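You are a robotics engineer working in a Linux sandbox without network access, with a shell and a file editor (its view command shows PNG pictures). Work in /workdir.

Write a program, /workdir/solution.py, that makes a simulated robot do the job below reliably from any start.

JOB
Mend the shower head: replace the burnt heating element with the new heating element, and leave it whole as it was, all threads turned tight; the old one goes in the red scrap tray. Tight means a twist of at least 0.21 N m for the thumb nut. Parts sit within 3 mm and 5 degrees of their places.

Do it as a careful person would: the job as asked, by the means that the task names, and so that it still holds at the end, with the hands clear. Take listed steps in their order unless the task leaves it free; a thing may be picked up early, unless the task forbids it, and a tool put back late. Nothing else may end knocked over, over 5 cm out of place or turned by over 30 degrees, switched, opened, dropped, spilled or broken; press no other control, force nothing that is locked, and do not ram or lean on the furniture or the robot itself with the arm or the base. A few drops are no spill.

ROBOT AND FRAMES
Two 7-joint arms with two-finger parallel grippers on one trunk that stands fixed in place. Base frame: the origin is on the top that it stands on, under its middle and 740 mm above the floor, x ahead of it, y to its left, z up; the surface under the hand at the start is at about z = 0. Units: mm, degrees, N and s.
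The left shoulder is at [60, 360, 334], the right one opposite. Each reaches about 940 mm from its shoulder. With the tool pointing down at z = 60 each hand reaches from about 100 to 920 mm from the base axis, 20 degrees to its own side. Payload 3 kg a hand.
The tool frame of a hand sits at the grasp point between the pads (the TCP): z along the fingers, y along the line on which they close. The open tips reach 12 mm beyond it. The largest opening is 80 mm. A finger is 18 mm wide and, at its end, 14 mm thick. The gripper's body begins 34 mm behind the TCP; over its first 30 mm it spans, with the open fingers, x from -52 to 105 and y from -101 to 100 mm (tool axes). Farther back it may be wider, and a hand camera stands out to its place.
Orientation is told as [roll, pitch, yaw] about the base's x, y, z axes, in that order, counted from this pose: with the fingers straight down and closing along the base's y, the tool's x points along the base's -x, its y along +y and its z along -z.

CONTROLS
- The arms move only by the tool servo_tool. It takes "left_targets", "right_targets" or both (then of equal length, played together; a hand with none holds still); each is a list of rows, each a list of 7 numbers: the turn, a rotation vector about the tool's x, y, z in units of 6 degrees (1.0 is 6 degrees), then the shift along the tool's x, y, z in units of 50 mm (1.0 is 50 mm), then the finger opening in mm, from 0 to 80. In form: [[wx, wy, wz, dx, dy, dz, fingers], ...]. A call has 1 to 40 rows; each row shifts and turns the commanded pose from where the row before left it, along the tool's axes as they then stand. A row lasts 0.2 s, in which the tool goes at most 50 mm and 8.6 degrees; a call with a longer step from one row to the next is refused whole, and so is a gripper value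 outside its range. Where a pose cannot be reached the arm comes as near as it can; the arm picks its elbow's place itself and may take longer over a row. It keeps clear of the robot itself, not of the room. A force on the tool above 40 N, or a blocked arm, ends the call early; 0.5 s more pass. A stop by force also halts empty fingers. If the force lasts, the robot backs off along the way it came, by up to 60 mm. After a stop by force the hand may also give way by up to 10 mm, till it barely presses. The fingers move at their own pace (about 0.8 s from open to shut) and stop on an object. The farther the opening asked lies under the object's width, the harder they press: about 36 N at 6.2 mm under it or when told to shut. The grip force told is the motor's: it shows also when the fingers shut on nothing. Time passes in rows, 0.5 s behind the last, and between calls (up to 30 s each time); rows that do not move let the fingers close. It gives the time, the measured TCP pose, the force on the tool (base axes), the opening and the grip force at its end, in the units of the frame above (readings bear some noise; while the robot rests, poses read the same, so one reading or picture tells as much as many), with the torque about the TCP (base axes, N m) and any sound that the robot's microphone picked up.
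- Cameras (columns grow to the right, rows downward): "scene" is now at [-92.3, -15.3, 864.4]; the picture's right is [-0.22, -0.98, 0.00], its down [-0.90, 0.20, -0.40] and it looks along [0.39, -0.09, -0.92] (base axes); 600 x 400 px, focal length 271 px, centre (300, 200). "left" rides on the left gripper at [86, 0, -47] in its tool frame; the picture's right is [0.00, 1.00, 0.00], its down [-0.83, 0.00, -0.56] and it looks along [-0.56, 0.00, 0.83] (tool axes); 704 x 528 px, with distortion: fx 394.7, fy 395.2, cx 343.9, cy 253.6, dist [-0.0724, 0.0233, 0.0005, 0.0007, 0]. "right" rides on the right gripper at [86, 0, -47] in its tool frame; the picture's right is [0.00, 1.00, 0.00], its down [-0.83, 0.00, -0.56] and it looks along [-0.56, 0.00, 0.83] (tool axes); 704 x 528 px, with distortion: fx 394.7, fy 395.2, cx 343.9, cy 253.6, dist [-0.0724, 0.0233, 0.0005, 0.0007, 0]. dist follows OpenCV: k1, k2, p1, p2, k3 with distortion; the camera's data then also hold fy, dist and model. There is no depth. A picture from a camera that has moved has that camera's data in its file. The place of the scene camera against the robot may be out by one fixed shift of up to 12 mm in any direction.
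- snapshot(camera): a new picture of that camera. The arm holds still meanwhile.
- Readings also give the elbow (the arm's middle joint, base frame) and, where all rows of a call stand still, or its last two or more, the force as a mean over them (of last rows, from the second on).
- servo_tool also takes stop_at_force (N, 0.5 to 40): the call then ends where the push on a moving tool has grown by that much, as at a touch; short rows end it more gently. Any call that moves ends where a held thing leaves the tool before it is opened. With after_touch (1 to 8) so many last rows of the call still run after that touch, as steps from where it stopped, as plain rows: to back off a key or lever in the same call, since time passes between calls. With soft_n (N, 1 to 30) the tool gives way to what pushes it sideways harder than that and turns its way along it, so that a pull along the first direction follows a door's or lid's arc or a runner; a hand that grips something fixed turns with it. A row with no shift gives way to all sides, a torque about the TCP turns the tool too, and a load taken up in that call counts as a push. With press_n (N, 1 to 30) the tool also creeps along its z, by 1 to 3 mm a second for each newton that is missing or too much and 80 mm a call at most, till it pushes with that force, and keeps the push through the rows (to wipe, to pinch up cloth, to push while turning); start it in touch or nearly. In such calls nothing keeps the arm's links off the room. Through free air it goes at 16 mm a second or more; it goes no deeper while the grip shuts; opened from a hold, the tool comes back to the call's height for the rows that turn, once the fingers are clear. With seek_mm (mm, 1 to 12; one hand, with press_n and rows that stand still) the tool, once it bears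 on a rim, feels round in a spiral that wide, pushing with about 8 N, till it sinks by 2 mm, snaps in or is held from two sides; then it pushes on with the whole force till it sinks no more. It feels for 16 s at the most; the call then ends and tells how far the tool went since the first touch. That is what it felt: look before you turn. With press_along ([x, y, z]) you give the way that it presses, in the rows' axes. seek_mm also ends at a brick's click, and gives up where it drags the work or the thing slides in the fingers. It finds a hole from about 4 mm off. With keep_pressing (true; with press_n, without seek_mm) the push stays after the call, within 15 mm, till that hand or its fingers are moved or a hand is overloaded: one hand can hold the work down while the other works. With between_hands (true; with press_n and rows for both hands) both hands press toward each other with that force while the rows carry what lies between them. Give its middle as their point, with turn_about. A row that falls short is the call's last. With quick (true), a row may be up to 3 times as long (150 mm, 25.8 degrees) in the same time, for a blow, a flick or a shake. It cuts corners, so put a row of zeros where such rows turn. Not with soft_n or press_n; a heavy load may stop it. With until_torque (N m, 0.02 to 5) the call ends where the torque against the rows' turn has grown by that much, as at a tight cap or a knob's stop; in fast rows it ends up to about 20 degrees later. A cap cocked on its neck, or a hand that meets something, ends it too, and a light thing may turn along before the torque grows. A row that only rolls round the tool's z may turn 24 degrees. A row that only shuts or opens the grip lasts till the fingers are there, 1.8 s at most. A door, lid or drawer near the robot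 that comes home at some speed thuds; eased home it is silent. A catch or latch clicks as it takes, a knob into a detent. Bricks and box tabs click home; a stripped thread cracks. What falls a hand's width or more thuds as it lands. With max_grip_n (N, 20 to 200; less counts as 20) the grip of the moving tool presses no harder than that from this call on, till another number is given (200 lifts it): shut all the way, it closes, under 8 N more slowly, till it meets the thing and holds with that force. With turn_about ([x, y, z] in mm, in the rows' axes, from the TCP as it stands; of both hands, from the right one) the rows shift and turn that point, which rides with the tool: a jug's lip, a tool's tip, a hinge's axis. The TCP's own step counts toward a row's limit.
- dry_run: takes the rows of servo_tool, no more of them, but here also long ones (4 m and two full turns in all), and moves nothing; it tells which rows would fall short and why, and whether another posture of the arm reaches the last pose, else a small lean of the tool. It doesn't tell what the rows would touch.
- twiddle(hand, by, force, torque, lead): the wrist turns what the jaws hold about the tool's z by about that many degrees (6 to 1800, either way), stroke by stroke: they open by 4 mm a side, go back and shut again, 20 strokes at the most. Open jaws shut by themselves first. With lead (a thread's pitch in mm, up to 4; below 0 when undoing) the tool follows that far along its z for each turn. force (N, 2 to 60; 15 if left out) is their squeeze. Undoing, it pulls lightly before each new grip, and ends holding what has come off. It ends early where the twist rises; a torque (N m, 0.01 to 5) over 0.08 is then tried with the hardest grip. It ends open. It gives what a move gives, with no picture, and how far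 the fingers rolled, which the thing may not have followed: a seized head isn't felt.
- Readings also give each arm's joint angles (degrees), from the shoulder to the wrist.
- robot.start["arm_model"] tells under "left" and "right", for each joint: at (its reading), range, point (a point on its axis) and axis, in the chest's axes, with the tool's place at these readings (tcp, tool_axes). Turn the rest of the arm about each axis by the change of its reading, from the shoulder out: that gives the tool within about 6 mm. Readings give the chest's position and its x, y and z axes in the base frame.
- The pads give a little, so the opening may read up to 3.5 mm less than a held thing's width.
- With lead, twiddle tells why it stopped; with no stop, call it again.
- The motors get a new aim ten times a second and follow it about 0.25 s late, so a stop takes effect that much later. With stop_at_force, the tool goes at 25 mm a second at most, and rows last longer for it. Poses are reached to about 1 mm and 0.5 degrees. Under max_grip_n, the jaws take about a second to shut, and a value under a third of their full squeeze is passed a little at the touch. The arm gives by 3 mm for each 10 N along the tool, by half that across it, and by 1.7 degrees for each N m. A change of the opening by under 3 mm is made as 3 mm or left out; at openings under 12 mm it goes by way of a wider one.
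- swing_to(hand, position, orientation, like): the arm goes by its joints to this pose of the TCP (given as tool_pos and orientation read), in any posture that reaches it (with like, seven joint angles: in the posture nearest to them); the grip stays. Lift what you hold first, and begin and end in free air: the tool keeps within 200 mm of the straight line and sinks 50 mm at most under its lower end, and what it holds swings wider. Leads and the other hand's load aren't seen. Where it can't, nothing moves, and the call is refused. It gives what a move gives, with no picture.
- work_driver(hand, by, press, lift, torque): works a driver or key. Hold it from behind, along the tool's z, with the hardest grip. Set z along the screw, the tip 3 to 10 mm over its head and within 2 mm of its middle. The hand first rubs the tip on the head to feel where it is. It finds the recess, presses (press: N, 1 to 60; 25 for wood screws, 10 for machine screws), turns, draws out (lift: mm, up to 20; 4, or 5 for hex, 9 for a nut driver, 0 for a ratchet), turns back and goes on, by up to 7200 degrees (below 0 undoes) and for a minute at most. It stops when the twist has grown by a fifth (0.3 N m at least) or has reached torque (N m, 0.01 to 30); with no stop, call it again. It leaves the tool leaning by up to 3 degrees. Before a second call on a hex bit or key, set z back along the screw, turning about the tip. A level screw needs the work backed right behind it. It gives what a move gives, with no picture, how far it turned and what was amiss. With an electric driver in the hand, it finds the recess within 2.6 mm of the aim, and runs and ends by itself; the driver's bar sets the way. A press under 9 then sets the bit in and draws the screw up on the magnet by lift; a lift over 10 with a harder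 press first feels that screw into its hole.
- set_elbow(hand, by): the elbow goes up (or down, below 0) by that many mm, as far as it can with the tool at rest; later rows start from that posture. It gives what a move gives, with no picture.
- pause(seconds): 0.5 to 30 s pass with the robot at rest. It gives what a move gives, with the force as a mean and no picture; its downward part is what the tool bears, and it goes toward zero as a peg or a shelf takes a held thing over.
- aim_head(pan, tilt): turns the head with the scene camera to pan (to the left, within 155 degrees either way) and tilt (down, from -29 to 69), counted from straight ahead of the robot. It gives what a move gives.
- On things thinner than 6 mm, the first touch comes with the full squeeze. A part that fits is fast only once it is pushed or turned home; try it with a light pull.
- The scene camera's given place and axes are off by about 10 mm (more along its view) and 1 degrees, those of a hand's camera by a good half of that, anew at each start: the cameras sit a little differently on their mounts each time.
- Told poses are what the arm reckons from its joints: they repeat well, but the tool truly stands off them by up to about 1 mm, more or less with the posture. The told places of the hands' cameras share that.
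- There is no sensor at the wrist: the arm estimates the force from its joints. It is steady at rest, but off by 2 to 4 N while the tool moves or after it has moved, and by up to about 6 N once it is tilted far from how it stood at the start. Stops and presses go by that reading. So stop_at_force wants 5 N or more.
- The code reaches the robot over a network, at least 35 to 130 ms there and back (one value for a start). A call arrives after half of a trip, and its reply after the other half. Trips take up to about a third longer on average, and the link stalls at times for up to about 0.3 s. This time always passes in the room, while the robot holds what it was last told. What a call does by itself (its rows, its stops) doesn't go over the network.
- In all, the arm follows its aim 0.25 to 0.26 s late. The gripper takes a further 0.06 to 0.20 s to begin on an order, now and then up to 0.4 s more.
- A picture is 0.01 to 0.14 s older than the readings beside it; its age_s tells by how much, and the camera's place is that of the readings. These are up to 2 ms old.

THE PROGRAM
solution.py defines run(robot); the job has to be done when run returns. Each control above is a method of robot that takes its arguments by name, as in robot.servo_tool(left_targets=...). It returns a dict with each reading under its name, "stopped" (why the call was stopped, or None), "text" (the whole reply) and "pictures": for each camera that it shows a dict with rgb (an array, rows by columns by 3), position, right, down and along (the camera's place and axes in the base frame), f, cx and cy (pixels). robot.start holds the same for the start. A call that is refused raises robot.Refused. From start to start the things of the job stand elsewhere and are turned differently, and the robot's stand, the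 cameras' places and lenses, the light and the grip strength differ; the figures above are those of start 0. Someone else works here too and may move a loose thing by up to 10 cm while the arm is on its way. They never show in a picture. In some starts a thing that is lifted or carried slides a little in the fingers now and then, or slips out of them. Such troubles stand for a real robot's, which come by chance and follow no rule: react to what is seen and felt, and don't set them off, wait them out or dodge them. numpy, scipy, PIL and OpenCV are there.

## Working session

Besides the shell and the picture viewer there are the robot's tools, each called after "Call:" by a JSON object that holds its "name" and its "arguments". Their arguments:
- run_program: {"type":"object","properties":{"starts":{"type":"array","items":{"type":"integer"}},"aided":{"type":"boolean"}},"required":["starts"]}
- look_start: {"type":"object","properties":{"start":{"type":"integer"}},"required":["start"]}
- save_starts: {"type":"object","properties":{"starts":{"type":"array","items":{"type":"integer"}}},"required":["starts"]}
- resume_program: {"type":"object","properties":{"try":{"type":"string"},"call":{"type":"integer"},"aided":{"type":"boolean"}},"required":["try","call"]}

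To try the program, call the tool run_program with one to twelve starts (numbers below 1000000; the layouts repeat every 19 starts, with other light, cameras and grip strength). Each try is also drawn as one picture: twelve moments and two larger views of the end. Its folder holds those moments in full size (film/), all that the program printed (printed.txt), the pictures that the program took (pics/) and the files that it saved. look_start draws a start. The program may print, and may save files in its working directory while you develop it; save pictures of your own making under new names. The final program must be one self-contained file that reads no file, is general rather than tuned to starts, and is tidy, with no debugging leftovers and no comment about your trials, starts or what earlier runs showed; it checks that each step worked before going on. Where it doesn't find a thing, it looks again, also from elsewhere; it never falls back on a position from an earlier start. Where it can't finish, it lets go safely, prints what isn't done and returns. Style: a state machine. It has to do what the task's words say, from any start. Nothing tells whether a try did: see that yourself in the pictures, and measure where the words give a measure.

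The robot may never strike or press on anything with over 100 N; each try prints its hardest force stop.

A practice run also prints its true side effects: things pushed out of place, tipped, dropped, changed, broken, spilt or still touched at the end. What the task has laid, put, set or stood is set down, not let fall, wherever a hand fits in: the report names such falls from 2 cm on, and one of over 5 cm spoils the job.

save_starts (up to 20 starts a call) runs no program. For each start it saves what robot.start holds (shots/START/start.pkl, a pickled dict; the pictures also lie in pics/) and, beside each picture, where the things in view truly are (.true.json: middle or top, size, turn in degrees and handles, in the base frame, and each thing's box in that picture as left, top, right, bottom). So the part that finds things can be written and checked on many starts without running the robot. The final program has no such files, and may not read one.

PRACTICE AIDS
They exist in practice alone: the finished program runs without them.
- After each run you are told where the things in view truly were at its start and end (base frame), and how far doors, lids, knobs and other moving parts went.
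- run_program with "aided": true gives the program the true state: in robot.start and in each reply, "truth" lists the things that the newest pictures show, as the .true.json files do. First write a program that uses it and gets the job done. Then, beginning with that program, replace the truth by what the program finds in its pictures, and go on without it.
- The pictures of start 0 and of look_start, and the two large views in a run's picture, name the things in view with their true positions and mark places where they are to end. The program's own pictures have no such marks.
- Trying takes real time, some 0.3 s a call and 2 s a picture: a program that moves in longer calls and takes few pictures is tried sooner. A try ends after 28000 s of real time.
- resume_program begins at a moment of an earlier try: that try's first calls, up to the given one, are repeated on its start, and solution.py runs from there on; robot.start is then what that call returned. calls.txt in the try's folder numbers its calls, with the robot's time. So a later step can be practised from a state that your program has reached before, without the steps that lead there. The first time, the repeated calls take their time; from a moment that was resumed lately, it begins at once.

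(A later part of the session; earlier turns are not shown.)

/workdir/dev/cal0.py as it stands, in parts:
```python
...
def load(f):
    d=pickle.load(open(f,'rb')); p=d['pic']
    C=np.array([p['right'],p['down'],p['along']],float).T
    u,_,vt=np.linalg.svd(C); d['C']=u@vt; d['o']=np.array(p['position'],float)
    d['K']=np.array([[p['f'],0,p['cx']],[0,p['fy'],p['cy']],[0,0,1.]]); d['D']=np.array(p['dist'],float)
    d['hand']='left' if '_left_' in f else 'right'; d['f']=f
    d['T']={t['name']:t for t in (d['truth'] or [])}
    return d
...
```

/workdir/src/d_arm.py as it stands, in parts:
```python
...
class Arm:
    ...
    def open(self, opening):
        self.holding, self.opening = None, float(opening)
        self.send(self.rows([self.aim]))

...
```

```bash
cd /workdir; cat dev/lib.py dev/t5.py dev/t4.py dev/base.py; ls runs | tail -30
```

```text
import glob, pickle, os, numpy as np, cv2
np.set_printoptions(suppress=True, linewidth=160, precision=2)
for f in sorted(glob.glob('/workdir/src/[a-y]_*.py')): exec(compile(open(f).read(), f, 'exec'))
def ld(f, mount=None):
    f = sorted(glob.glob(f))[0]; d = pickle.load(open(f, 'rb'))
    if mount is None: mount = M0['left' if '_left_' in f else 'right']
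    v = View(d['pic'], mount); v.T = {t['name']: t for t in d['truth'] or []}; v.rd = d['rd']; v.f = f
    return v
M0 = {'left': np.array([-0.08,0.25,0.37,-4.23,1.65,-0.91]), 'right': np.zeros(6)}
def draw(v, items, size=380, pad=1.5, text=''):
    part, pose = items[0]
    c = v.pixels(pose(part.height / 2 * UP)); r = max(12, pad * max(part.radius, part.height/2) * v.focal[0] / np.linalg.norm(pose(part.height / 2 * UP) - v.camera.at))
    s = size / (2 * r); A = np.array([[s, 0, size / 2 - s * c[0]], [0, s, size / 2 - s * c[1]]])
    im = cv2.warpAffine(np.ascontiguousarray(v.rgb[:, :, ::-1]), A, (size, size), flags=cv2.INTER_CUBIC)
    for k, (part, pose) in enumerate(items):
        for p in drawn_edges(v, part, pose)[1]:
            cv2.circle(im, tuple(int(a) for a in (A @ [p[0], p[1], 1]) * 4), 5, [(255, 0, 255), (0, 255, 255)][k % 2], -1, cv2.LINE_AA, 2)
    if v.rgb.shape[1] == 704: im = cv2.rotate(im, cv2.ROTATE_180)
    cv2.putText(im, text, (3, 14), 0, 0.45, (255, 255, 0))
    return im
def sheet(ims, cols, name='a'):
    ims = list(ims)
    while len(ims) % cols: ims.append(np.zeros_like(ims[0]))
    cv2.imwrite('/workdir/view/%s.png' % name, np.vstack([np.hstack(ims[i:i + cols]) for i in range(0, len(ims), cols)]))
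exec(open('dev/lib.py').read())
import json,time,types,sys
ims=[]
for k in range(19):
    st=pickle.load(open('shots/%d/start.pkl'%k,'rb')); v=View(st['pictures']['scene']); t0=time.time()
    tr={t['name']:t for t in json.load(open('shots/%d/pics/000_scene.true.json'%k))['things']}
    rb=types.SimpleNamespace(start=st); arms=[Arm(rb,'left'),Arm(rb,'right')]
    for a in arms: a.resting=True
    mid=np.array([280.,0,0]); H=np.array(tr['spray head']['centre'])*[1,1,0]
    spot=colour_spots(v,'blue',10,H+180*UP,50)[0]
    p=fit_edges(v,SPRAY,slide_to_edges(v,SPRAY,upright(*spot[:2],88),12),(3,3,0,0,0,0))[0]
    v.camera=v.camera.shifted((H-p.at)*[1,1,0])
    el,sh=find_standing(v,ELEMENT,mid,450); tray=find_tray(v,mid,450)
    b=Bench(v,H,[(el.at,18),(tray.at,70)],[a.shoulder for a in arms])
    w=World(b,H,tray,el); out=[]
    im=np.dstack([np.clip(b.furniture,0,255),np.clip(b.elbow_room*4,0,90),v.colour_at('mat',b.GRID)*40]).astype(np.uint8)[::-1,::-1].copy()
    px=lambda p:(int((800-p[1])/4),int((800-p[0])/4))
    cv2.circle(im,px(el.at),4,(0,255,255),-1); cv2.circle(im,px(tray.at),13,(0,0,255),-1)
    while (task:=w.next_task()):
        part,goal=task; ms=w.moves(arms,part,goal)
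        if not ms: out.append('NONE '+part.name); break
        m=ms[0]
        for a in arms: a.resting=a is not m.arm
        out.append('%s%s %d'%(m.arm.side[0].upper(),part.name.split()[-1][:2],m.cost))
        if part in w.stack: w.stack.remove(part)
        if goal is Goal.ROD: w.stack.append(part); del w.loose[part]
        else: w.loose[part]=upright(*(m.release.at-part.hold*UP)); cv2.circle(im,px(m.release.at),int(part.radius/4),(255,255,255),-1)
        t=m.grasp if part is ELEMENT else m.release
        if goal is not Goal.ROD or part is ELEMENT: cv2.line(im,px(t.at),px(t(WRIST if part.tilt else 60*RIM[0])),(255,0,255) if m.arm.side=='left' else (255,255,0))
    print(k,*out,round(time.time()-t0,1),sep=' | ')
    ims.append(im)
sheet(ims,4)
exec(open('dev/lib.py').read())
import json,time
ims=[]
for k in range(19):
    st=pickle.load(open('shots/%d/start.pkl'%k,'rb')); v=View(st['pictures']['scene']); t0=time.time()
    tr={t['name']:t for t in json.load(open('shots/%d/pics/000_scene.true.json'%k))['things']}
    mid=np.array([280.,0,0]); best=(None,0)
    res=[]
    for spot in colour_spots(v,'blue',10,mid+180*UP,400):
        res.append(fit_edges(v,SPRAY,slide_to_edges(v,SPRAY,upright(*spot[:2],88),12),(3,3,0,0,0,0))+(v.colour_at('pale',(spot*[1,1,0]+138*UP+np.array([30,40,48])[:,None,None]*RIM)).mean(),))
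    res.sort(key=lambda r:-r[1]*r[2]); H=res[0][0].at*[1,1,0]
    e=H[:2]-tr['spray head']['centre'][:2]
    sp=colour_spots(v,'pale',17.5,mid+42*UP,450)
    el,sh=find_standing(v,ELEMENT,mid,450); tray=find_tray(v,mid,450)
    print(k,'head',e,[(round(r[1],2),round(float(r[2]),2)) for r in res],'el',el.at[:2]-tr['heating element']['centre'][:2]-e,round(sh,2),'first spot',sp[0][:2]-el.at[:2],len(sp),'tray',tray and tray.at[:2]-tr['scrap']['top'][:2]-e,round(time.time()-t0,1))
    b=Bench(v,H,[(el.at,18),(tray.at,70)],[np.array([60,360,334.]),np.array([60,-360,334.])])
    im=np.dstack([np.clip(b.furniture,0,255),np.clip(b.elbow_room*4,0,255),v.colour_at('mat',b.GRID)*90]).astype(np.uint8)[::-1,::-1]
    ims.append(np.ascontiguousarray(im))
sheet(ims,4)
import math, pickle
import numpy as np, cv2
from scipy.spatial.transform import Rotation as Rot

R0 = np.diag([-1.0, 1.0, -1.0])
def rpy(r=0, p=0, y=0):
    return Rot.from_euler('xyz', [r, p, y], degrees=True).as_matrix() @ R0

class B:
    def __init__(s, robot):
        s.r = robot; s.last = robot.start; s.n = 0
        s.grip = {h: robot.start[h + '_finger_gap'] for h in ('left', 'right')}
        s.truth = {}
        s.upd(robot.start)
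    def upd(s, rep):
        if 'left_tool_pos' in rep: s.last = rep
        t = rep.get('truth')
        if t:
            if isinstance(t, dict): t = t.get('things', t)
            try:
                for x in t: s.truth[x['name']] = x
            except Exception as e: print('truth?', t)
        return rep
    def pos(s, h): return np.array(s.last[h + '_tool_pos'], float)
    def rot(s, h): return rpy(*s.last[h + '_orientation'])
    def rows(s, h, p, R=None, g=None, step=45, turn=8, p0=None, Ra=None):
        p0 = s.pos(h) if p0 is None else p0; Ra = s.rot(h) if Ra is None else Ra
        R = Ra if R is None else R
        g = s.grip[h] if g is None else g
        rv = Rot.from_matrix(Ra.T @ R).as_rotvec(degrees=True)
        d = np.array(p, float) - p0
        n = max(1, math.ceil(np.linalg.norm(d) / step), math.ceil(np.linalg.norm(rv) / turn))
        out = []
        for i in range(n):
            Ri = Ra @ Rot.from_rotvec(rv * i / n, degrees=True).as_matrix()
            out.append([*(rv / n / 6), *(Ri.T @ d / n / 50), g])
        return [[float(v) for v in r] for r in out]
    def servo(s, h, rows, **k):
        s.grip[h] = rows[-1][6]
        for i in range(0, len(rows), 40):
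            rep = s.upd(s.r.servo_tool(**{h + '_targets': rows[i:i + 40]}, **k))
            if rep['stopped']: break
        return rep
    def move(s, h, p, R=None, g=None, step=45, turn=8, **k):
        rep = s.servo(h, s.rows(h, p, R, g, step, turn), **k)
        if k or rep['stopped'] or 'reach' in rep['text'] or 'heard' in rep['text']: s.show(h, 'move->%s' % np.round(p, 1), rep)
        if 'out of reach' in rep['text'] or (rep['stopped'] and 'stop_at_force' not in k): raise SystemExit
        return rep
    def fingers(s, h, g, n=1, **k):
        rep = s.servo(h, [[0, 0, 0, 0, 0, 0, g]] * n, **k)
        s.show(h, 'fingers %s' % g, rep)
        return rep
    def show(s, h, tag, rep):
        print(tag, '| t', rep['clock'], 'p', rep[h + '_tool_pos'], 'o', rep[h + '_orientation'], 'F', rep[h + '_wrist_force'], 'T', rep[h + '_ft_torque'],
              'gap', rep[h + '_finger_gap'], 'gf', rep[h + '_grasp_force'], 'STOP' if rep['stopped'] else '')
        extra = [l for l in rep['text'].split('\n') if not l.startswith(('left_', 'right_', 'clock', 'chest', 'head pan')) and 'joints allow' not in l and 'stops so far' not in l and 'as much as was asked' not in l]
        if extra: print('    ', ' / '.join(extra)[:200])
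    def snap(s, cam, tag=''):
        rep = s.upd(s.r.snapshot(camera=cam))
        pic = rep['pictures'][cam]
        s.n += 1
        name = 'my%02d_%s_%s' % (s.n, cam, tag)
        pickle.dump(dict(pic=pic, truth=rep.get('truth'), rd={k: v for k, v in s.last.items() if k not in ('pictures', 'text')}), open(name + '.pkl', 'wb'))
        return pic
    def tr(s, *names):
        for n, x in s.truth.items():
            if not names or any(a in n for a in names): print('   TRUE', n, x.get('centre', x.get('top')), x['size'], 'yaw', x['yaw'], 'tilt', x.get('tilt'), x.get('foot_top_z'))

CAM_P = np.array([86., 0, -47]); CAM_A = np.array([-0.5633, 0, 0.8262])
def look_pose(target, dist, R):
    """TCP for which the hand camera looks at target from dist with the tool turned R."""
    return np.array(target, float) - R @ (CAM_A * dist + CAM_P)
002_start0
003_start0
004_start0
005_start0
006_start0
007_start0
008_start0
009_start0
010_start0
011_start0
012_start0
013_start0
014_start0
015_start0
016_start0
017_start0
018_start0
018_start1
018_start17
018_start4
019_start0
020_start0
021_start0
022_start0
023_start0
024_start0
025_start0
025_start1
025_start2
025_start3
```

```bash
cd /workdir; time python dev/t5.py; cat shots/2/pics/000_scene.true.json | python -c "import json,sys; [print(t) for t in json.load(sys.stdin)['things']]"
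```

```text
0 | Rca 277 | Rnu 208 | Lhe 434 | Lsc 202 | Lri 403 | Lel 353 | Rel 337 | Lri 483 | Lsc 202 | Lhe 354 | Rnu 288 | Rca 224 | 2.2
1 | Rca 259 | Rnu 223 | Rhe 259 | Rsc 266 | Rri 350 | Rel 330 | NONE new heating element | 1.7
2 | Rca 298 | Rnu 242 | NONE spray head | 0.8
3 | Rca 298 | Rnu 242 | NONE spray head | 0.8
4 | Rca 277 | Rnu 200 | Rhe 314 | Lsc 282 | Lri 317 | Lel 369 | NONE new heating element | 1.5
5 | Rca 363 | Rnu 311 | NONE spray head | 0.8
6 | Lca 250 | Lnu 240 | Lhe 286 | Lsc 269 | Lri 385 | Rel 375 | NONE new heating element | 1.6
7 | Rca 280 | Rnu 220 | NONE spray head | 0.8
8 | Lca 287 | Lnu 225 | Rhe 348 | Rsc 346 | Lri 471 | Rel 440 | Rel 377 | Lri 471 | Lsc 346 | Rhe 348 | Lnu 305 | Lca 207 | 1.9
9 | Rca 334 | Rnu 311 | NONE spray head | 0.8
10 | Rca 252 | Rnu 197 | Lhe 325 | Lsc 342 | Lri 341 | Lel 357 | Rel 417 | Lri 421 | Lsc 323 | Lhe 245 | Rnu 277 | Rca 172 | 2.0
11 | Rca 257 | Rnu 349 | Rhe 308 | Lsc 552 | Lri 385 | Lel 326 | NONE new heating element | 1.3
12 | Lca 232 | Lnu 161 | Lhe 221 | Lsc 301 | Rri 364 | Rel 289 | Rel 622 | Rri 284 | Rsc 247 | Lhe 301 | Lnu 161 | Lca 152 | 2.3
13 | Lca 258 | Rnu 258 | Rhe 203 | Rsc 414 | Lri 429 | Rel 412 | Lel 550 | Lri 349 | Rsc 494 | Rhe 203 | Rnu 178 | Lca 258 | 2.0
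14 | Rca 258 | Rnu 200 | Rhe 209 | Rsc 356 | Lri 277 | Lel 391 | NONE new heating element | 1.8
15 | Lca 253 | Lnu 223 | Lhe 357 | Lsc 395 | Lri 406 | Rel 387 | Rel 354 | Rri 407 | Lsc 475 | Lhe 357 | Lnu 223 | Lca 173 | 1.9
16 | Lca 269 | Lnu 243 | Rhe 638 | Rsc 361 | Rri 379 | Rel 406 | Rel 217 | Rri 379 | Rsc 361 | Rhe 558 | Lnu 323 | Lca 189 | 1.8
17 | Lca 280 | Rnu 280 | Rhe 465 | Rsc 400 | Lri 420 | Rel 415 | Rel 378 | Lri 420 | Rsc 480 | Rhe 465 | Rnu 200 | Lca 280 | 1.7
18 | Lca 258 | Rnu 301 | Rhe 485 | Rsc 377 | Lri 429 | Lel 383 | Lel 302 | Lri 349 | Rsc 457 | Rhe 485 | Rnu 203 | Lca 258 | 1.6
{'name': 'heating element', 'centre': [328.0, 359.0, 21.0], 'size': [35.0, 35.0, 42.0], 'yaw': -144.0, 'tilt': 0, 'foot_top_z': [0.0, 42.0], 'box': [237, 166, 248, 179]}
{'name': 'spray head', 'centre': [220.0, 40.0, 120.0], 'size': [112.0, 112.0, 64.0], 'yaw': -90.0, 'tilt': 0, 'foot_top_z': [88.0, 152.0], 'box': [302, 189, 336, 225]}
{'name': 'thumb nut', 'centre': [220.0, 40.0, 158.0], 'size': [32.0, 32.0, 12.0], 'yaw': -90.0, 'tilt': 0, 'foot_top_z': [152.0, 164.0], 'box': [314, 197, 325, 207]}
{'name': 'end cap', 'centre': [220.0, 40.0, 175.0], 'size': [20.0, 20.0, 18.0], 'yaw': -90.0, 'tilt': 0, 'foot_top_z': [166.0, 184.0], 'box': [317, 196, 323, 203]}
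{'name': 'scrap', 'top': [270.0, -260.0, 4.0], 'size': [114.0, 94.0], 'yaw': -90.0}
{'name': 'washer tin', 'centre': [590.0, 500.0, 159.0], 'size': [58.0, 58.0, 85.0], 'yaw': -90.0, 'tilt': 0, 'foot_top_z': [116.0, 201.0], 'box': [212, 76, 233, 104]}
{'name': 'shower leaflet', 'centre': [501.0, 31.0, 133.0], 'size': [420.0, 193.0, 265.0], 'yaw': -88.0, 'tilt': 0, 'foot_top_z': [0.0, 265.0], 'box': [278, 87, 411, 185]}
{'name': 'grease tin', 'centre': [590.0, 630.0, 139.0], 'size': [74.0, 74.0, 45.0], 'yaw': -90.0, 'tilt': 0, 'foot_top_z': [116.0, 161.0], 'box': [182, 77, 205, 100]}
{'name': 'putty tin', 'centre': [590.0, -480.0, 146.0], 'size': [64.0, 64.0, 60.0], 'yaw': -90.0, 'tilt': 0, 'foot_top_z': [116.0, 176.0], 'box': [470, 128, 500, 153]}
real	0m29.680s
user	0m29.020s
sys	0m0.840s
```

```bash
cd /workdir; python dev/m.py view/b.png 3 1 shots/2/pics/000_scene.png shots/3/pics/000_scene.png shots/1/pics/000_scene.png shots/4/pics/000_scene.png shots/6/pics/000_scene.png shots/11/pics/000_scene.png; cat dev/m.py | head -30
```

```text
#!/usr/bin/env python3
"""mosaic: m.py out cols scale file...   (pkl or png; hand pictures are turned upright)"""
import sys, pickle, cv2, numpy as np, os
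out, cols, sc = sys.argv[1], int(sys.argv[2]), float(sys.argv[3])
ims=[]
import glob
items=[]
for f in sys.argv[4:]:
    crop=None
    if '@' in f: f,c=f.split('@'); crop=[int(v) for v in c.split(',')]
    items+=[(g,crop) for g in sorted(glob.glob(f))]
for f,crop in items:
    if f.endswith('.pkl'): im=np.ascontiguousarray(pickle.load(open(f,'rb'))['pic']['rgb'][:,:,::-1])
    else: im=cv2.imread(f)
    if im.shape[1]==704: im=cv2.rotate(im,cv2.ROTATE_180)
    if crop: im=im[crop[1]:crop[3],crop[0]:crop[2]]
    im=cv2.resize(im,None,fx=sc,fy=sc,interpolation=cv2.INTER_CUBIC if sc>1 else cv2.INTER_AREA)
    cv2.putText(im,os.path.basename(f)[:-4],(4,14),0,0.45,(255,255,0),1)
    ims.append(im)
h=max(i.shape[0] for i in ims); w=max(i.shape[1] for i in ims)
ims=[cv2.copyMakeBorder(i,0,h-i.shape[0],0,w-i.shape[1],0) for i in ims]
while len(ims)%cols: ims.append(np.zeros_like(ims[0]))
cv2.imwrite('/workdir/view/'+out+'.png',np.vstack([np.hstack(ims[i:i+cols]) for i in range(0,len(ims),cols)]))
```

```bash
cd /workdir; python dev/m.py b 3 1 shots/2/pics/000_scene.png shots/3/pics/000_scene.png shots/1/pics/000_scene.png shots/4/pics/000_scene.png shots/6/pics/000_scene.png shots/11/pics/000_scene.png; for k in $(seq 0 18); do python -c "
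import json;t={t['name']:t for t in json.load(open('shots/$k/pics/000_scene.true.json'))['things']};print($k,t['spray head']['centre'][:2],t['heating element']['centre'][:2],t['scrap']['top'][:2],t.get('shower leaflet',{}).get('centre'))"; done
```

```text
0 [270.0, 40.0] [227.0, 206.0] [320.0, -260.0] [619.0, 53.0, 133.0]
1 [270.0, 90.0] [209.0, 197.0] [320.0, -210.0] [610.0, 81.0, 133.0]
2 [220.0, 40.0] [328.0, 359.0] [270.0, -260.0] [501.0, 31.0, 133.0]
3 [220.0, 40.0] [384.0, 307.0] [270.0, -260.0] [517.0, 11.0, 133.0]
4 [270.0, 40.0] [170.0, 170.0] [320.0, -260.0] [596.0, 24.0, 133.0]
5 [220.0, 40.0] [302.0, 185.0] [270.0, -260.0] [537.0, 51.0, 133.0]
6 [270.0, -110.0] [250.0, -211.0] [320.0, -410.0] [585.0, -109.0, 133.0]
7 [270.0, 90.0] [84.0, 168.0] [320.0, -210.0] [543.0, 102.0, 133.0]
8 [270.0, -60.0] [428.0, 202.0] [320.0, -360.0] [573.0, -92.0, 133.0]
9 [220.0, 40.0] [319.0, 299.0] [270.0, -260.0] [529.0, 11.0, 133.0]
10 [270.0, 40.0] [333.0, 197.0] [320.0, -260.0] [608.0, 37.0, 133.0]
11 [220.0, 140.0] [84.0, 156.0] [270.0, -160.0] [501.0, 130.0, 133.0]
12 [270.0, -210.0] [96.0, 147.0] [320.0, -510.0] [590.0, -189.0, 133.0]
13 [270.0, -10.0] [384.0, 290.0] [320.0, -310.0] [560.0, -9.0, 133.0]
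14 [270.0, -10.0] [144.0, -50.0] [320.0, -310.0] [598.0, -4.0, 133.0]
15 [270.0, -110.0] [137.0, 157.0] [320.0, -410.0] [549.0, -91.0, 133.0]
16 [220.0, -10.0] [296.0, 148.0] [270.0, -310.0] [575.0, -4.0, 133.0]
17 [270.0, 40.0] [190.0, 199.0] [320.0, -260.0] [563.0, 42.0, 133.0]
18 [270.0, -10.0] [205.0, 195.0] [320.0, -310.0] [556.0, 8.0, 133.0]
```

View /workdir/view/b.png

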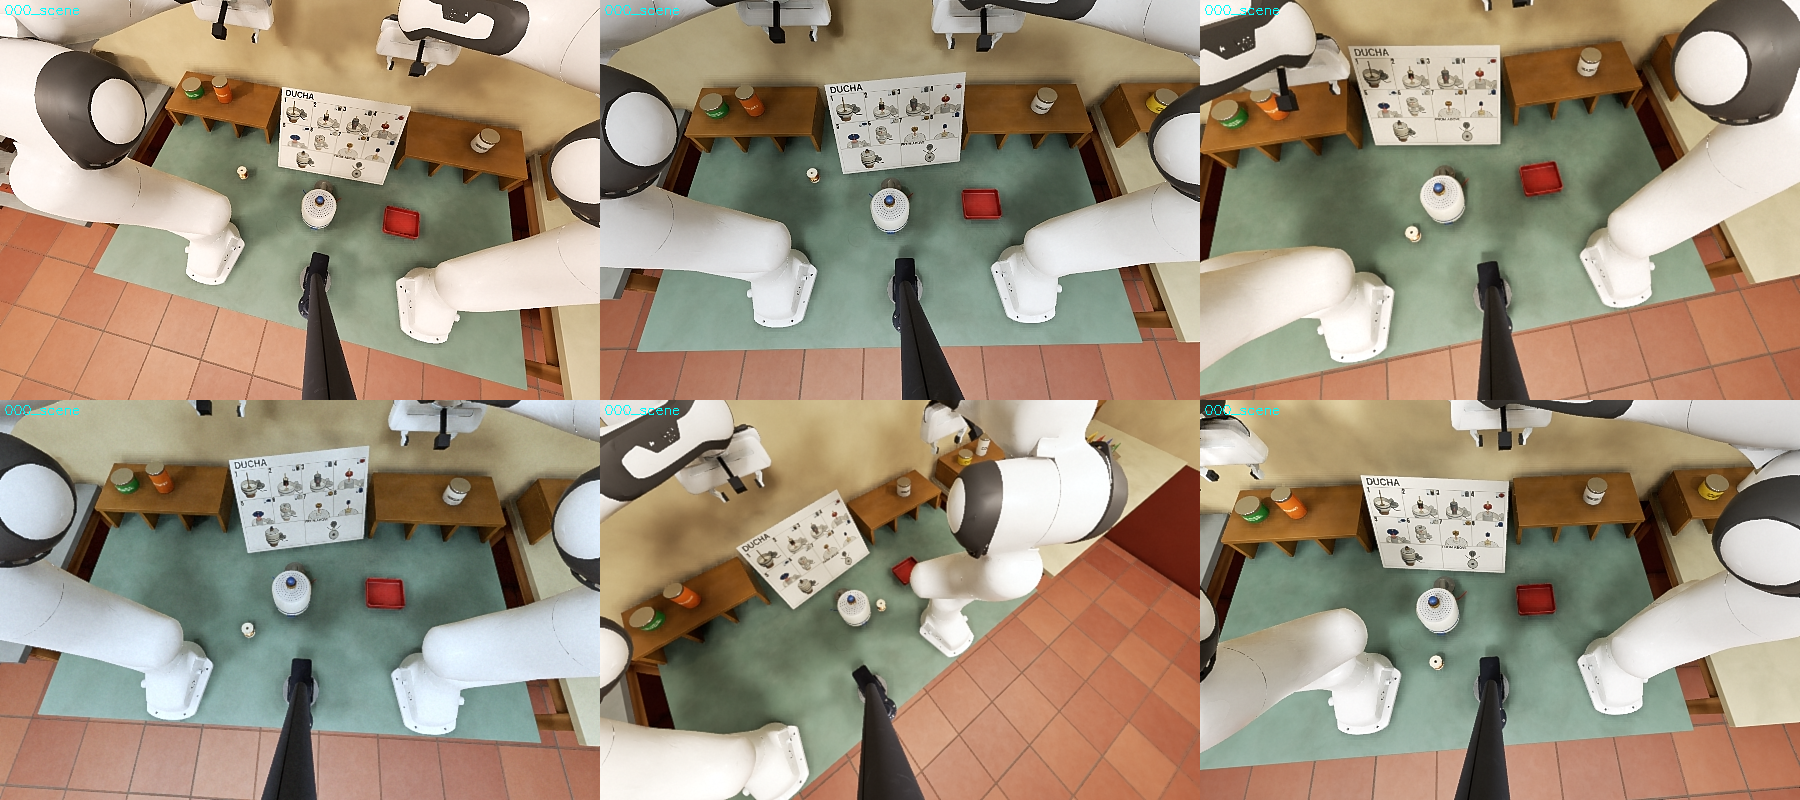

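View /workdir/view/a.png

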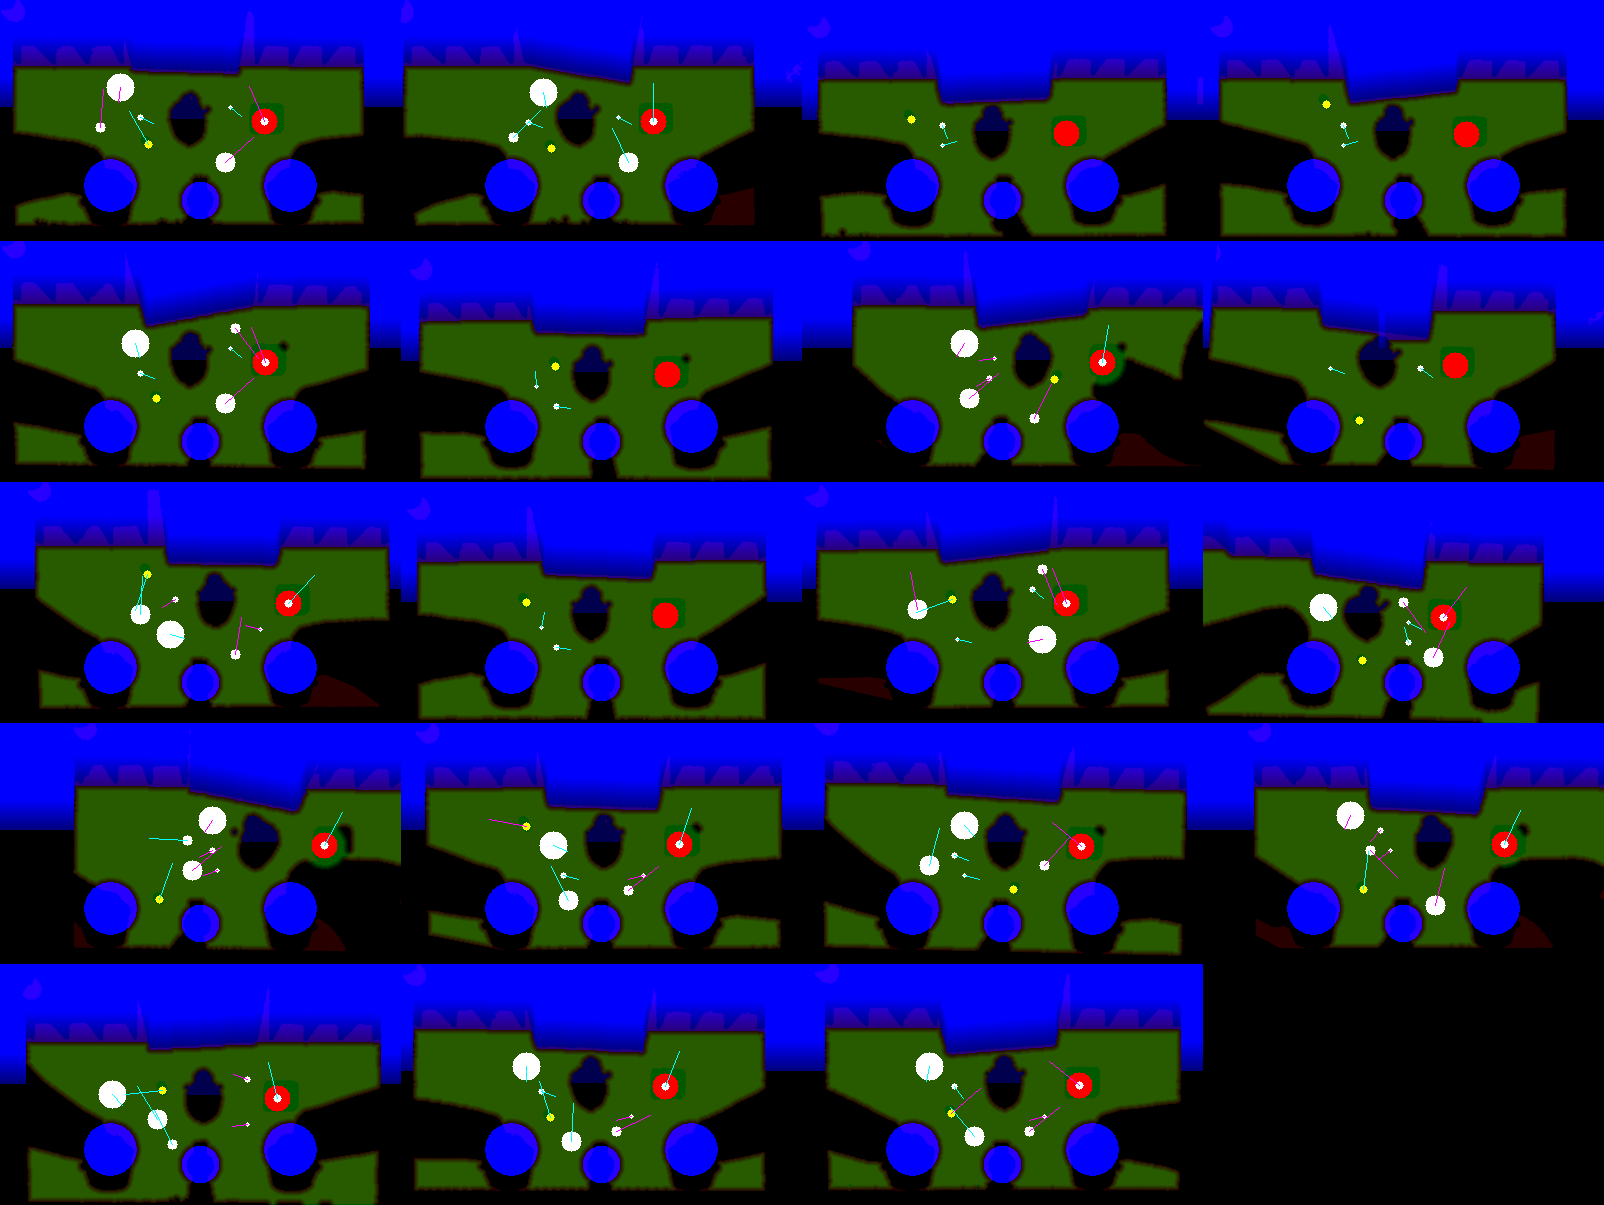

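```bash
cd /workdir; for f in e4 e5 e14 e15 e16 e17 e18 e19; do echo "--- $f"; cat dev/$f.py; done | cut -c1-220
```

```text
--- e4
def run(robot):
    b = B(robot)
    H = np.array([270., 40, 0])
    b.move('left', H + [0,0,168], rpy(), step=15)
    for k in range(6):
        rep = b.upd(robot.twiddle(hand='left', by=-1080, force=20, lead=-1.25))
        b.show('left', 'twiddle', rep)
        b.snap('left', 'tw')
        b.tr('nut', 'spray')
        if rep['left_grasp_force'] > 3: break
--- e5
def run(robot):
    b = B(robot)
    H = np.array([270., 40, 0])
    b.grip['left'] = 0
    b.move('left', H + [0,0,200], step=10)
    b.move('left', H + [0,0,230], rpy())
    b.snap('left', 'nut')
    b.tr('nut')
    b.move('left', [400, 230, 230], rpy())
    b.move('left', [400, 230, 25], rpy())
    b.move('left', [400, 230, 5], rpy(), step=5, stop_at_force=6)
    b.fingers('left', 50)
    b.move('left', [400, 230, 230], rpy())
    b.move('left', H + [0,0,230], rpy())
    b.snap('left', 'hub')
    b.move('left', H + [0,0,170], rpy())
    b.move('left', H + [0,0,145], rpy(), step=5, stop_at_force=6)
    b.move('left', b.pos('left') + [0,0,1.5], rpy())
    b.fingers('left', 0, max_grip_n=60)
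    b.snap('left', 'hubheld')
    b.move('left', H + [0,0,200], rpy(), step=10)
    b.snap('right', 'lift')
    b.move('left', H + [0,0,270], rpy(), step=15)
    b.snap('right', 'lift')
    b.snap('left', 'lift')
    b.tr()
    b.move('left', [400, 380, 270], rpy())
    b.move('left', [400, 380, 80], rpy())
    b.move('left', [400, 380, 55], rpy(), step=5, stop_at_force=6)
    b.fingers('left', 50)
    b.move('left', [400, 380, 250], rpy())
    b.snap('left', 'parked')
    b.move('left', H + [0,0,230], rpy())
    b.snap('left', 'inside')
    b.snap('right', 'inside')
    b.tr()
--- e14
def run(robot):
    b = B(robot)
    H = np.array([270., 40, 0])
    SH = {'left': np.array([60., 360]), 'right': np.array([60., -360])}
    def RR(h, P, t): return rpy(0, t, math.degrees(math.atan2(P[1] - SH[h][1], P[0] - 60)))
    def put(h, name, P, zg, g, zseat, t, off=(0,0,0), grip=200):
        P = np.array([P[0], P[1], 0.]); R2 = RR(h, P, t); R = RR(h, H, t)
        b.move(h, b.pos(h) * [1,1,0] + [0,0,260])
        b.move(h, P + [0,0,260], R2, g=g)
        b.move(h, P + [0,0,zg + 75], R2)
        b.snap(h, name + '_over')
        b.move(h, P + [0,0,zg + 8], R2)
        b.move(h, P + [0,0,zg], R2, step=3)
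        b.fingers(h, 0, max_grip_n=grip)
        b.move(h, P + [0,0,10 + zg], R2, step=5)
        b.move(h, P + [0,0,190 + zg], R2, step=25)
        b.move(h, H + off + [0,0,190 + zg], R, step=40)
        b.move(h, H + off + [0,0,183 + zg], R, step=3)
        b.snap(h, name + '_up'); b.tr(name)
        b.move(h, H + off + [0,0,zseat + zg + 3], R, step=5, stop_at_force=6)
        print('  foot', round(b.pos(h)[2] - zg, 1), zseat)
        if name == 'thumb': return
        for k in range(3):
            if b.pos(h)[2] - zg < zseat + 1: break
            rep = b.servo(h, [[0]*7]*3, press_n=8, seek_mm=3, press_along=[float(v) for v in R.T @ [0,0,-1]])
            b.show(h, 'seek', rep)
            print('  foot', round(b.pos(h)[2] - zg, 1), zseat)
        b.fingers(h, g)
        b.move(h, H + [0,0,220], R, step=25)
        b.snap(h, name + '_done'); b.tr(name)
    put('left', 'heating el', (227, 206), 33, 52, 62, 47, (1.2, 0, 0))
    b.move('left', [330, 200, 350])
    b.move('left', [380, 450, 400], rpy(0, 0, 0))
    put('right', 'chamber', (312, -532), 36, 64, 62, 47)
    b.tr('seal')
    put('right', 'filter', (320, -420), 19, 44, 118, 47, (0, 1.5, 0))
    b.move('right', [330, -300, 400], rpy(0, 0, 0))
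    b.move('right', [430, -450, 400], rpy(0, 0, 0))
    put('left', 'spray', (400, 380), 63.5, 44, 88, 0)
    put('left', 'thumb', (400, 230), 13.5, 48, 152, 0)
    b.snap('left', 'nut'); b.tr('nut')
--- e15
def run(robot):
    b = B(robot); h = 'left'
    b.grip[h] = 0
    def J(): return b.last[h + '_joint angles'][6]
    rep = b.upd(robot.pause(seconds=0.5)); b.show(h, 'rest', rep); print('j7', J())
    def roll(deg, lead=0.0, per=24, g=None, **k):
        n = math.ceil(abs(deg) / per)
        rows = [[0, 0, deg / n / 6, 0, 0, lead * deg / n / 360 / 50, b.grip[h] if g is None else g]] * n
        rep = b.servo(h, rows, **k); b.show(h, 'roll %s j7 %s' % (deg, J()), rep); return rep
    # first stroke from where it is
    roll(100 - J(), 1.25, press_n=3, until_torque=0.25)
    for k in range(9):
        b.fingers(h, 42)
        roll(-288, g=42)
        b.fingers(h, 0)
        rep = roll(288, 1.25, until_torque=0.2)
        b.snap(h, 'k%d' % k); b.tr('nut', 'spray')
        if rep['stopped']: break
    rep = b.upd(robot.pause(seconds=0.5)); b.show(h, 'rest', rep)
--- e16
def run(robot):
    b = B(robot); h = 'left'
    b.grip[h] = 0
    def J(): return b.last[h + '_joint angles'][6]
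    def roll(deg, lead=0.0, per=24, g=None, **k):
        n = math.ceil(abs(deg) / per)
        rows = [[0, 0, deg / n / 6, 0, 0, lead * deg / n / 360 / 50, b.grip[h] if g is None else g]] * n
        rep = b.servo(h, rows, **k); b.show(h, 'roll %s j7 %s' % (deg, J()), rep); return rep
    for k in range(9):
        b.fingers(h, 42)
        roll(J() - 105, g=42)
        b.fingers(h, 0)
        rep = roll(288, 1.25, until_torque=0.35)
        b.snap(h, 'k%d' % k); b.tr('nut')
        if rep['stopped'] or b.pos(h)[2] < 166.3: break
    rep = b.upd(robot.pause(seconds=0.5)); b.show(h, 'rest', rep)
--- e17
def run(robot):
    b = B(robot); h = 'left'
    b.grip[h] = 0
    def J(): return b.last[h + '_joint angles'][6]
    def roll(deg, lead=0.0, per=24, g=None, **k):
        n = math.ceil(abs(deg) / per)
        rows = [[0, 0, deg / n / 6, 0, 0, lead * deg / n / 360 / 50, b.grip[h] if g is None else g]] * n
        rep = b.servo(h, rows, **k)
        print('roll', deg, 'yaw', rep[h + '_orientation'][2], 'z', rep[h + '_tool_pos'][2], 'Fz', rep[h + '_wrist_force'][2], 'Tz', rep[h + '_ft_torque'][2], 'gap', rep[h + '_finger_gap'], rep['stopped'] or '', 'heard' i
        return rep
    for s in range(3):
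        b.fingers(h, 42)
        roll(J() - 105, g=42)
        b.fingers(h, 0)
        for k in range(24):
            rep = roll(12, 1.25, per=6)
            if k % 4 == 3 or abs(rep[h + '_ft_torque'][2]) > 0.45:
                b.snap(h, 'k%d' % k); b.tr('nut', 'spray')
            if abs(rep[h + '_ft_torque'][2]) > 0.7 or rep['stopped']: 
                for k in range(2): rep = b.upd(robot.pause(seconds=0.5)); b.show(h, 'rest', rep)
                b.fingers(h, 42)
                rep = b.upd(robot.pause(seconds=0.5)); b.show(h, 'rest', rep)
                return
--- e18
def run(robot):
    b = B(robot); h = 'left'
    b.grip[h] = 0
    def J(): return b.last[h + '_joint angles'][6]
    def roll(deg, lead=0.0, per=24, g=None, **k):
        n = math.ceil(abs(deg) / per)
        rows = [[0, 0, deg / n / 6, 0, 0, lead * deg / n / 360 / 50, b.grip[h] if g is None else g]] * n
        rep = b.servo(h, rows, **k)
        print('roll', deg, 'yaw', rep[h + '_orientation'][2], 'z', rep[h + '_tool_pos'][2], 'Fz', rep[h + '_wrist_force'][2], 'Tz', rep[h + '_ft_torque'][2], 'gap', rep[h + '_finger_gap'], rep['stopped'] or '', 'heard' i
        b.snap(h); print(b.truth['thumb nut']['yaw'], b.truth['thumb nut']['centre'])
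        return rep
    for k in range(22):
        rep = roll(6, 1.25, per=6)
        if rep['stopped']: break
--- e19
def run(robot):
    b = B(robot); h = 'left'
    H = np.array([270., 40, 0]); P = np.array([400., 149, 0])
    b.move(h, H + [0,0,230])
    R = rpy(0, 0, -45)
    b.move(h, P + [0,0,230], R, g=40)
    b.move(h, P + [0,0,80], R); b.snap(h, 'cap80'); b.tr('cap')
    b.move(h, P + [0,0,20], R)
    b.move(h, P + [0,0,13.5], R, step=3)
    b.fingers(h, 0); b.snap(h, 'capin'); b.tr('cap')
    b.move(h, P + [0,0,200], R, step=25)
    b.move(h, H + [1.0,0,200], R, step=25)
    b.snap(h, 'capup'); b.tr('cap')
    for z in np.arange(193, 174, -1.5):
        rep = b.move(h, H + [1.0,0,z], R, step=3); b.show(h, 'z %s' % z, rep)
        if rep[h + '_wrist_force'][2] > 25: break
    b.snap(h, 'capon'); b.tr('cap')
    b.fingers(h, 40)
    b.move(h, H + [0,0,230], R)
    b.snap(h, 'capdone'); b.tr('cap')
```

```bash
cd /workdir; grep -il "left the tool" runs/*/printed.txt; grep -i -B3 -A3 "left the tool" runs/*/printed.txt | cut -c1-260 | head -60; ls runs/024_start0
```

```text
runs/014_start0/printed.txt
runs/016_start0/printed.txt
runs/017_start0/printed.txt
runs/014_start0/printed.txt-fingers 0 | t 420.1 p [227.4, 205.8, 36.1] o [0.1, 46.6, -42.7] F [3.8, 0.4, -1.2] T [0.02, 0.14, 0.49] gap 34.4 gf 36.0 
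runs/014_start0/printed.txt-     stops so far: 1, the hardest at 49 N
runs/014_start0/printed.txt-move->[227. 206. 226.] | t 421.5 p [225.9, 205.8, 155.8] o [0.1, 46.2, -42.7] F [2.8, -1.7, -1.2] T [0.33, 0.21, 0.29] gap 0.0 gf 28.3 STOP
runs/014_start0/printed.txt:     stops so far: 1, the hardest at 49 N / stopped in row 5 (left hand): the held thing left the tool; the command
--
runs/016_start0/printed.txt-   TRUE filter screen [269.0, 41.0, 159.0] [80.0, 80.0, 16.0] yaw -97.0 tilt 0 [150.0, 167.0]
runs/016_start0/printed.txt-fingers 0 | t 497.9 p [400.1, 380.0, 63.6] o [0.0, -0.1, 3.4] F [0.8, 0.5, -0.9] T [0.01, -0.1, 0.02] gap 27.4 gf 36.0 
runs/016_start0/printed.txt-move->[270.   40.  253.5] | t 502.5 p [342.8, 232.3, 254.2] o [0.1, 0.2, -23.0] F [-0.4, 0.0, -1.3] T [0.23, -0.12, 0.03] gap 0.0 gf 20.5 STOP
runs/016_start0/printed.txt:     heard: thud / stopped in row 6 (left hand): the held thing left the tool; the commanded pose is now the measured one
--
runs/017_start0/printed.txt-fingers 0 | t 423.3 p [227.7, 206.4, 33.1] o [-0.1, 47.2, -42.6] F [2.6, -2.3, -0.4] T [0.32, 0.14, 0.2] gap 34.6 gf 35.6 
runs/017_start0/printed.txt-move->[227. 206. 223.] | t 425.6 p [226.2, 206.2, 174.0] o [0.0, 46.5, -42.6] F [1.8, 0.3, -0.6] T [0.03, 0.19, 0.41] gap 0.0 gf 27.8 STOP
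runs/017_start0/printed.txt:     stopped in row 4 (left hand): the held thing left the tool; the commanded pose is now the measured one
calls.txt
film
film.png
my01_left_cap80.pkl
my02_left_capin.pkl
my03_left_capup.pkl
my04_left_capon.pkl
my05_left_capdone.pkl
pics
printed.txt
solution.py
```

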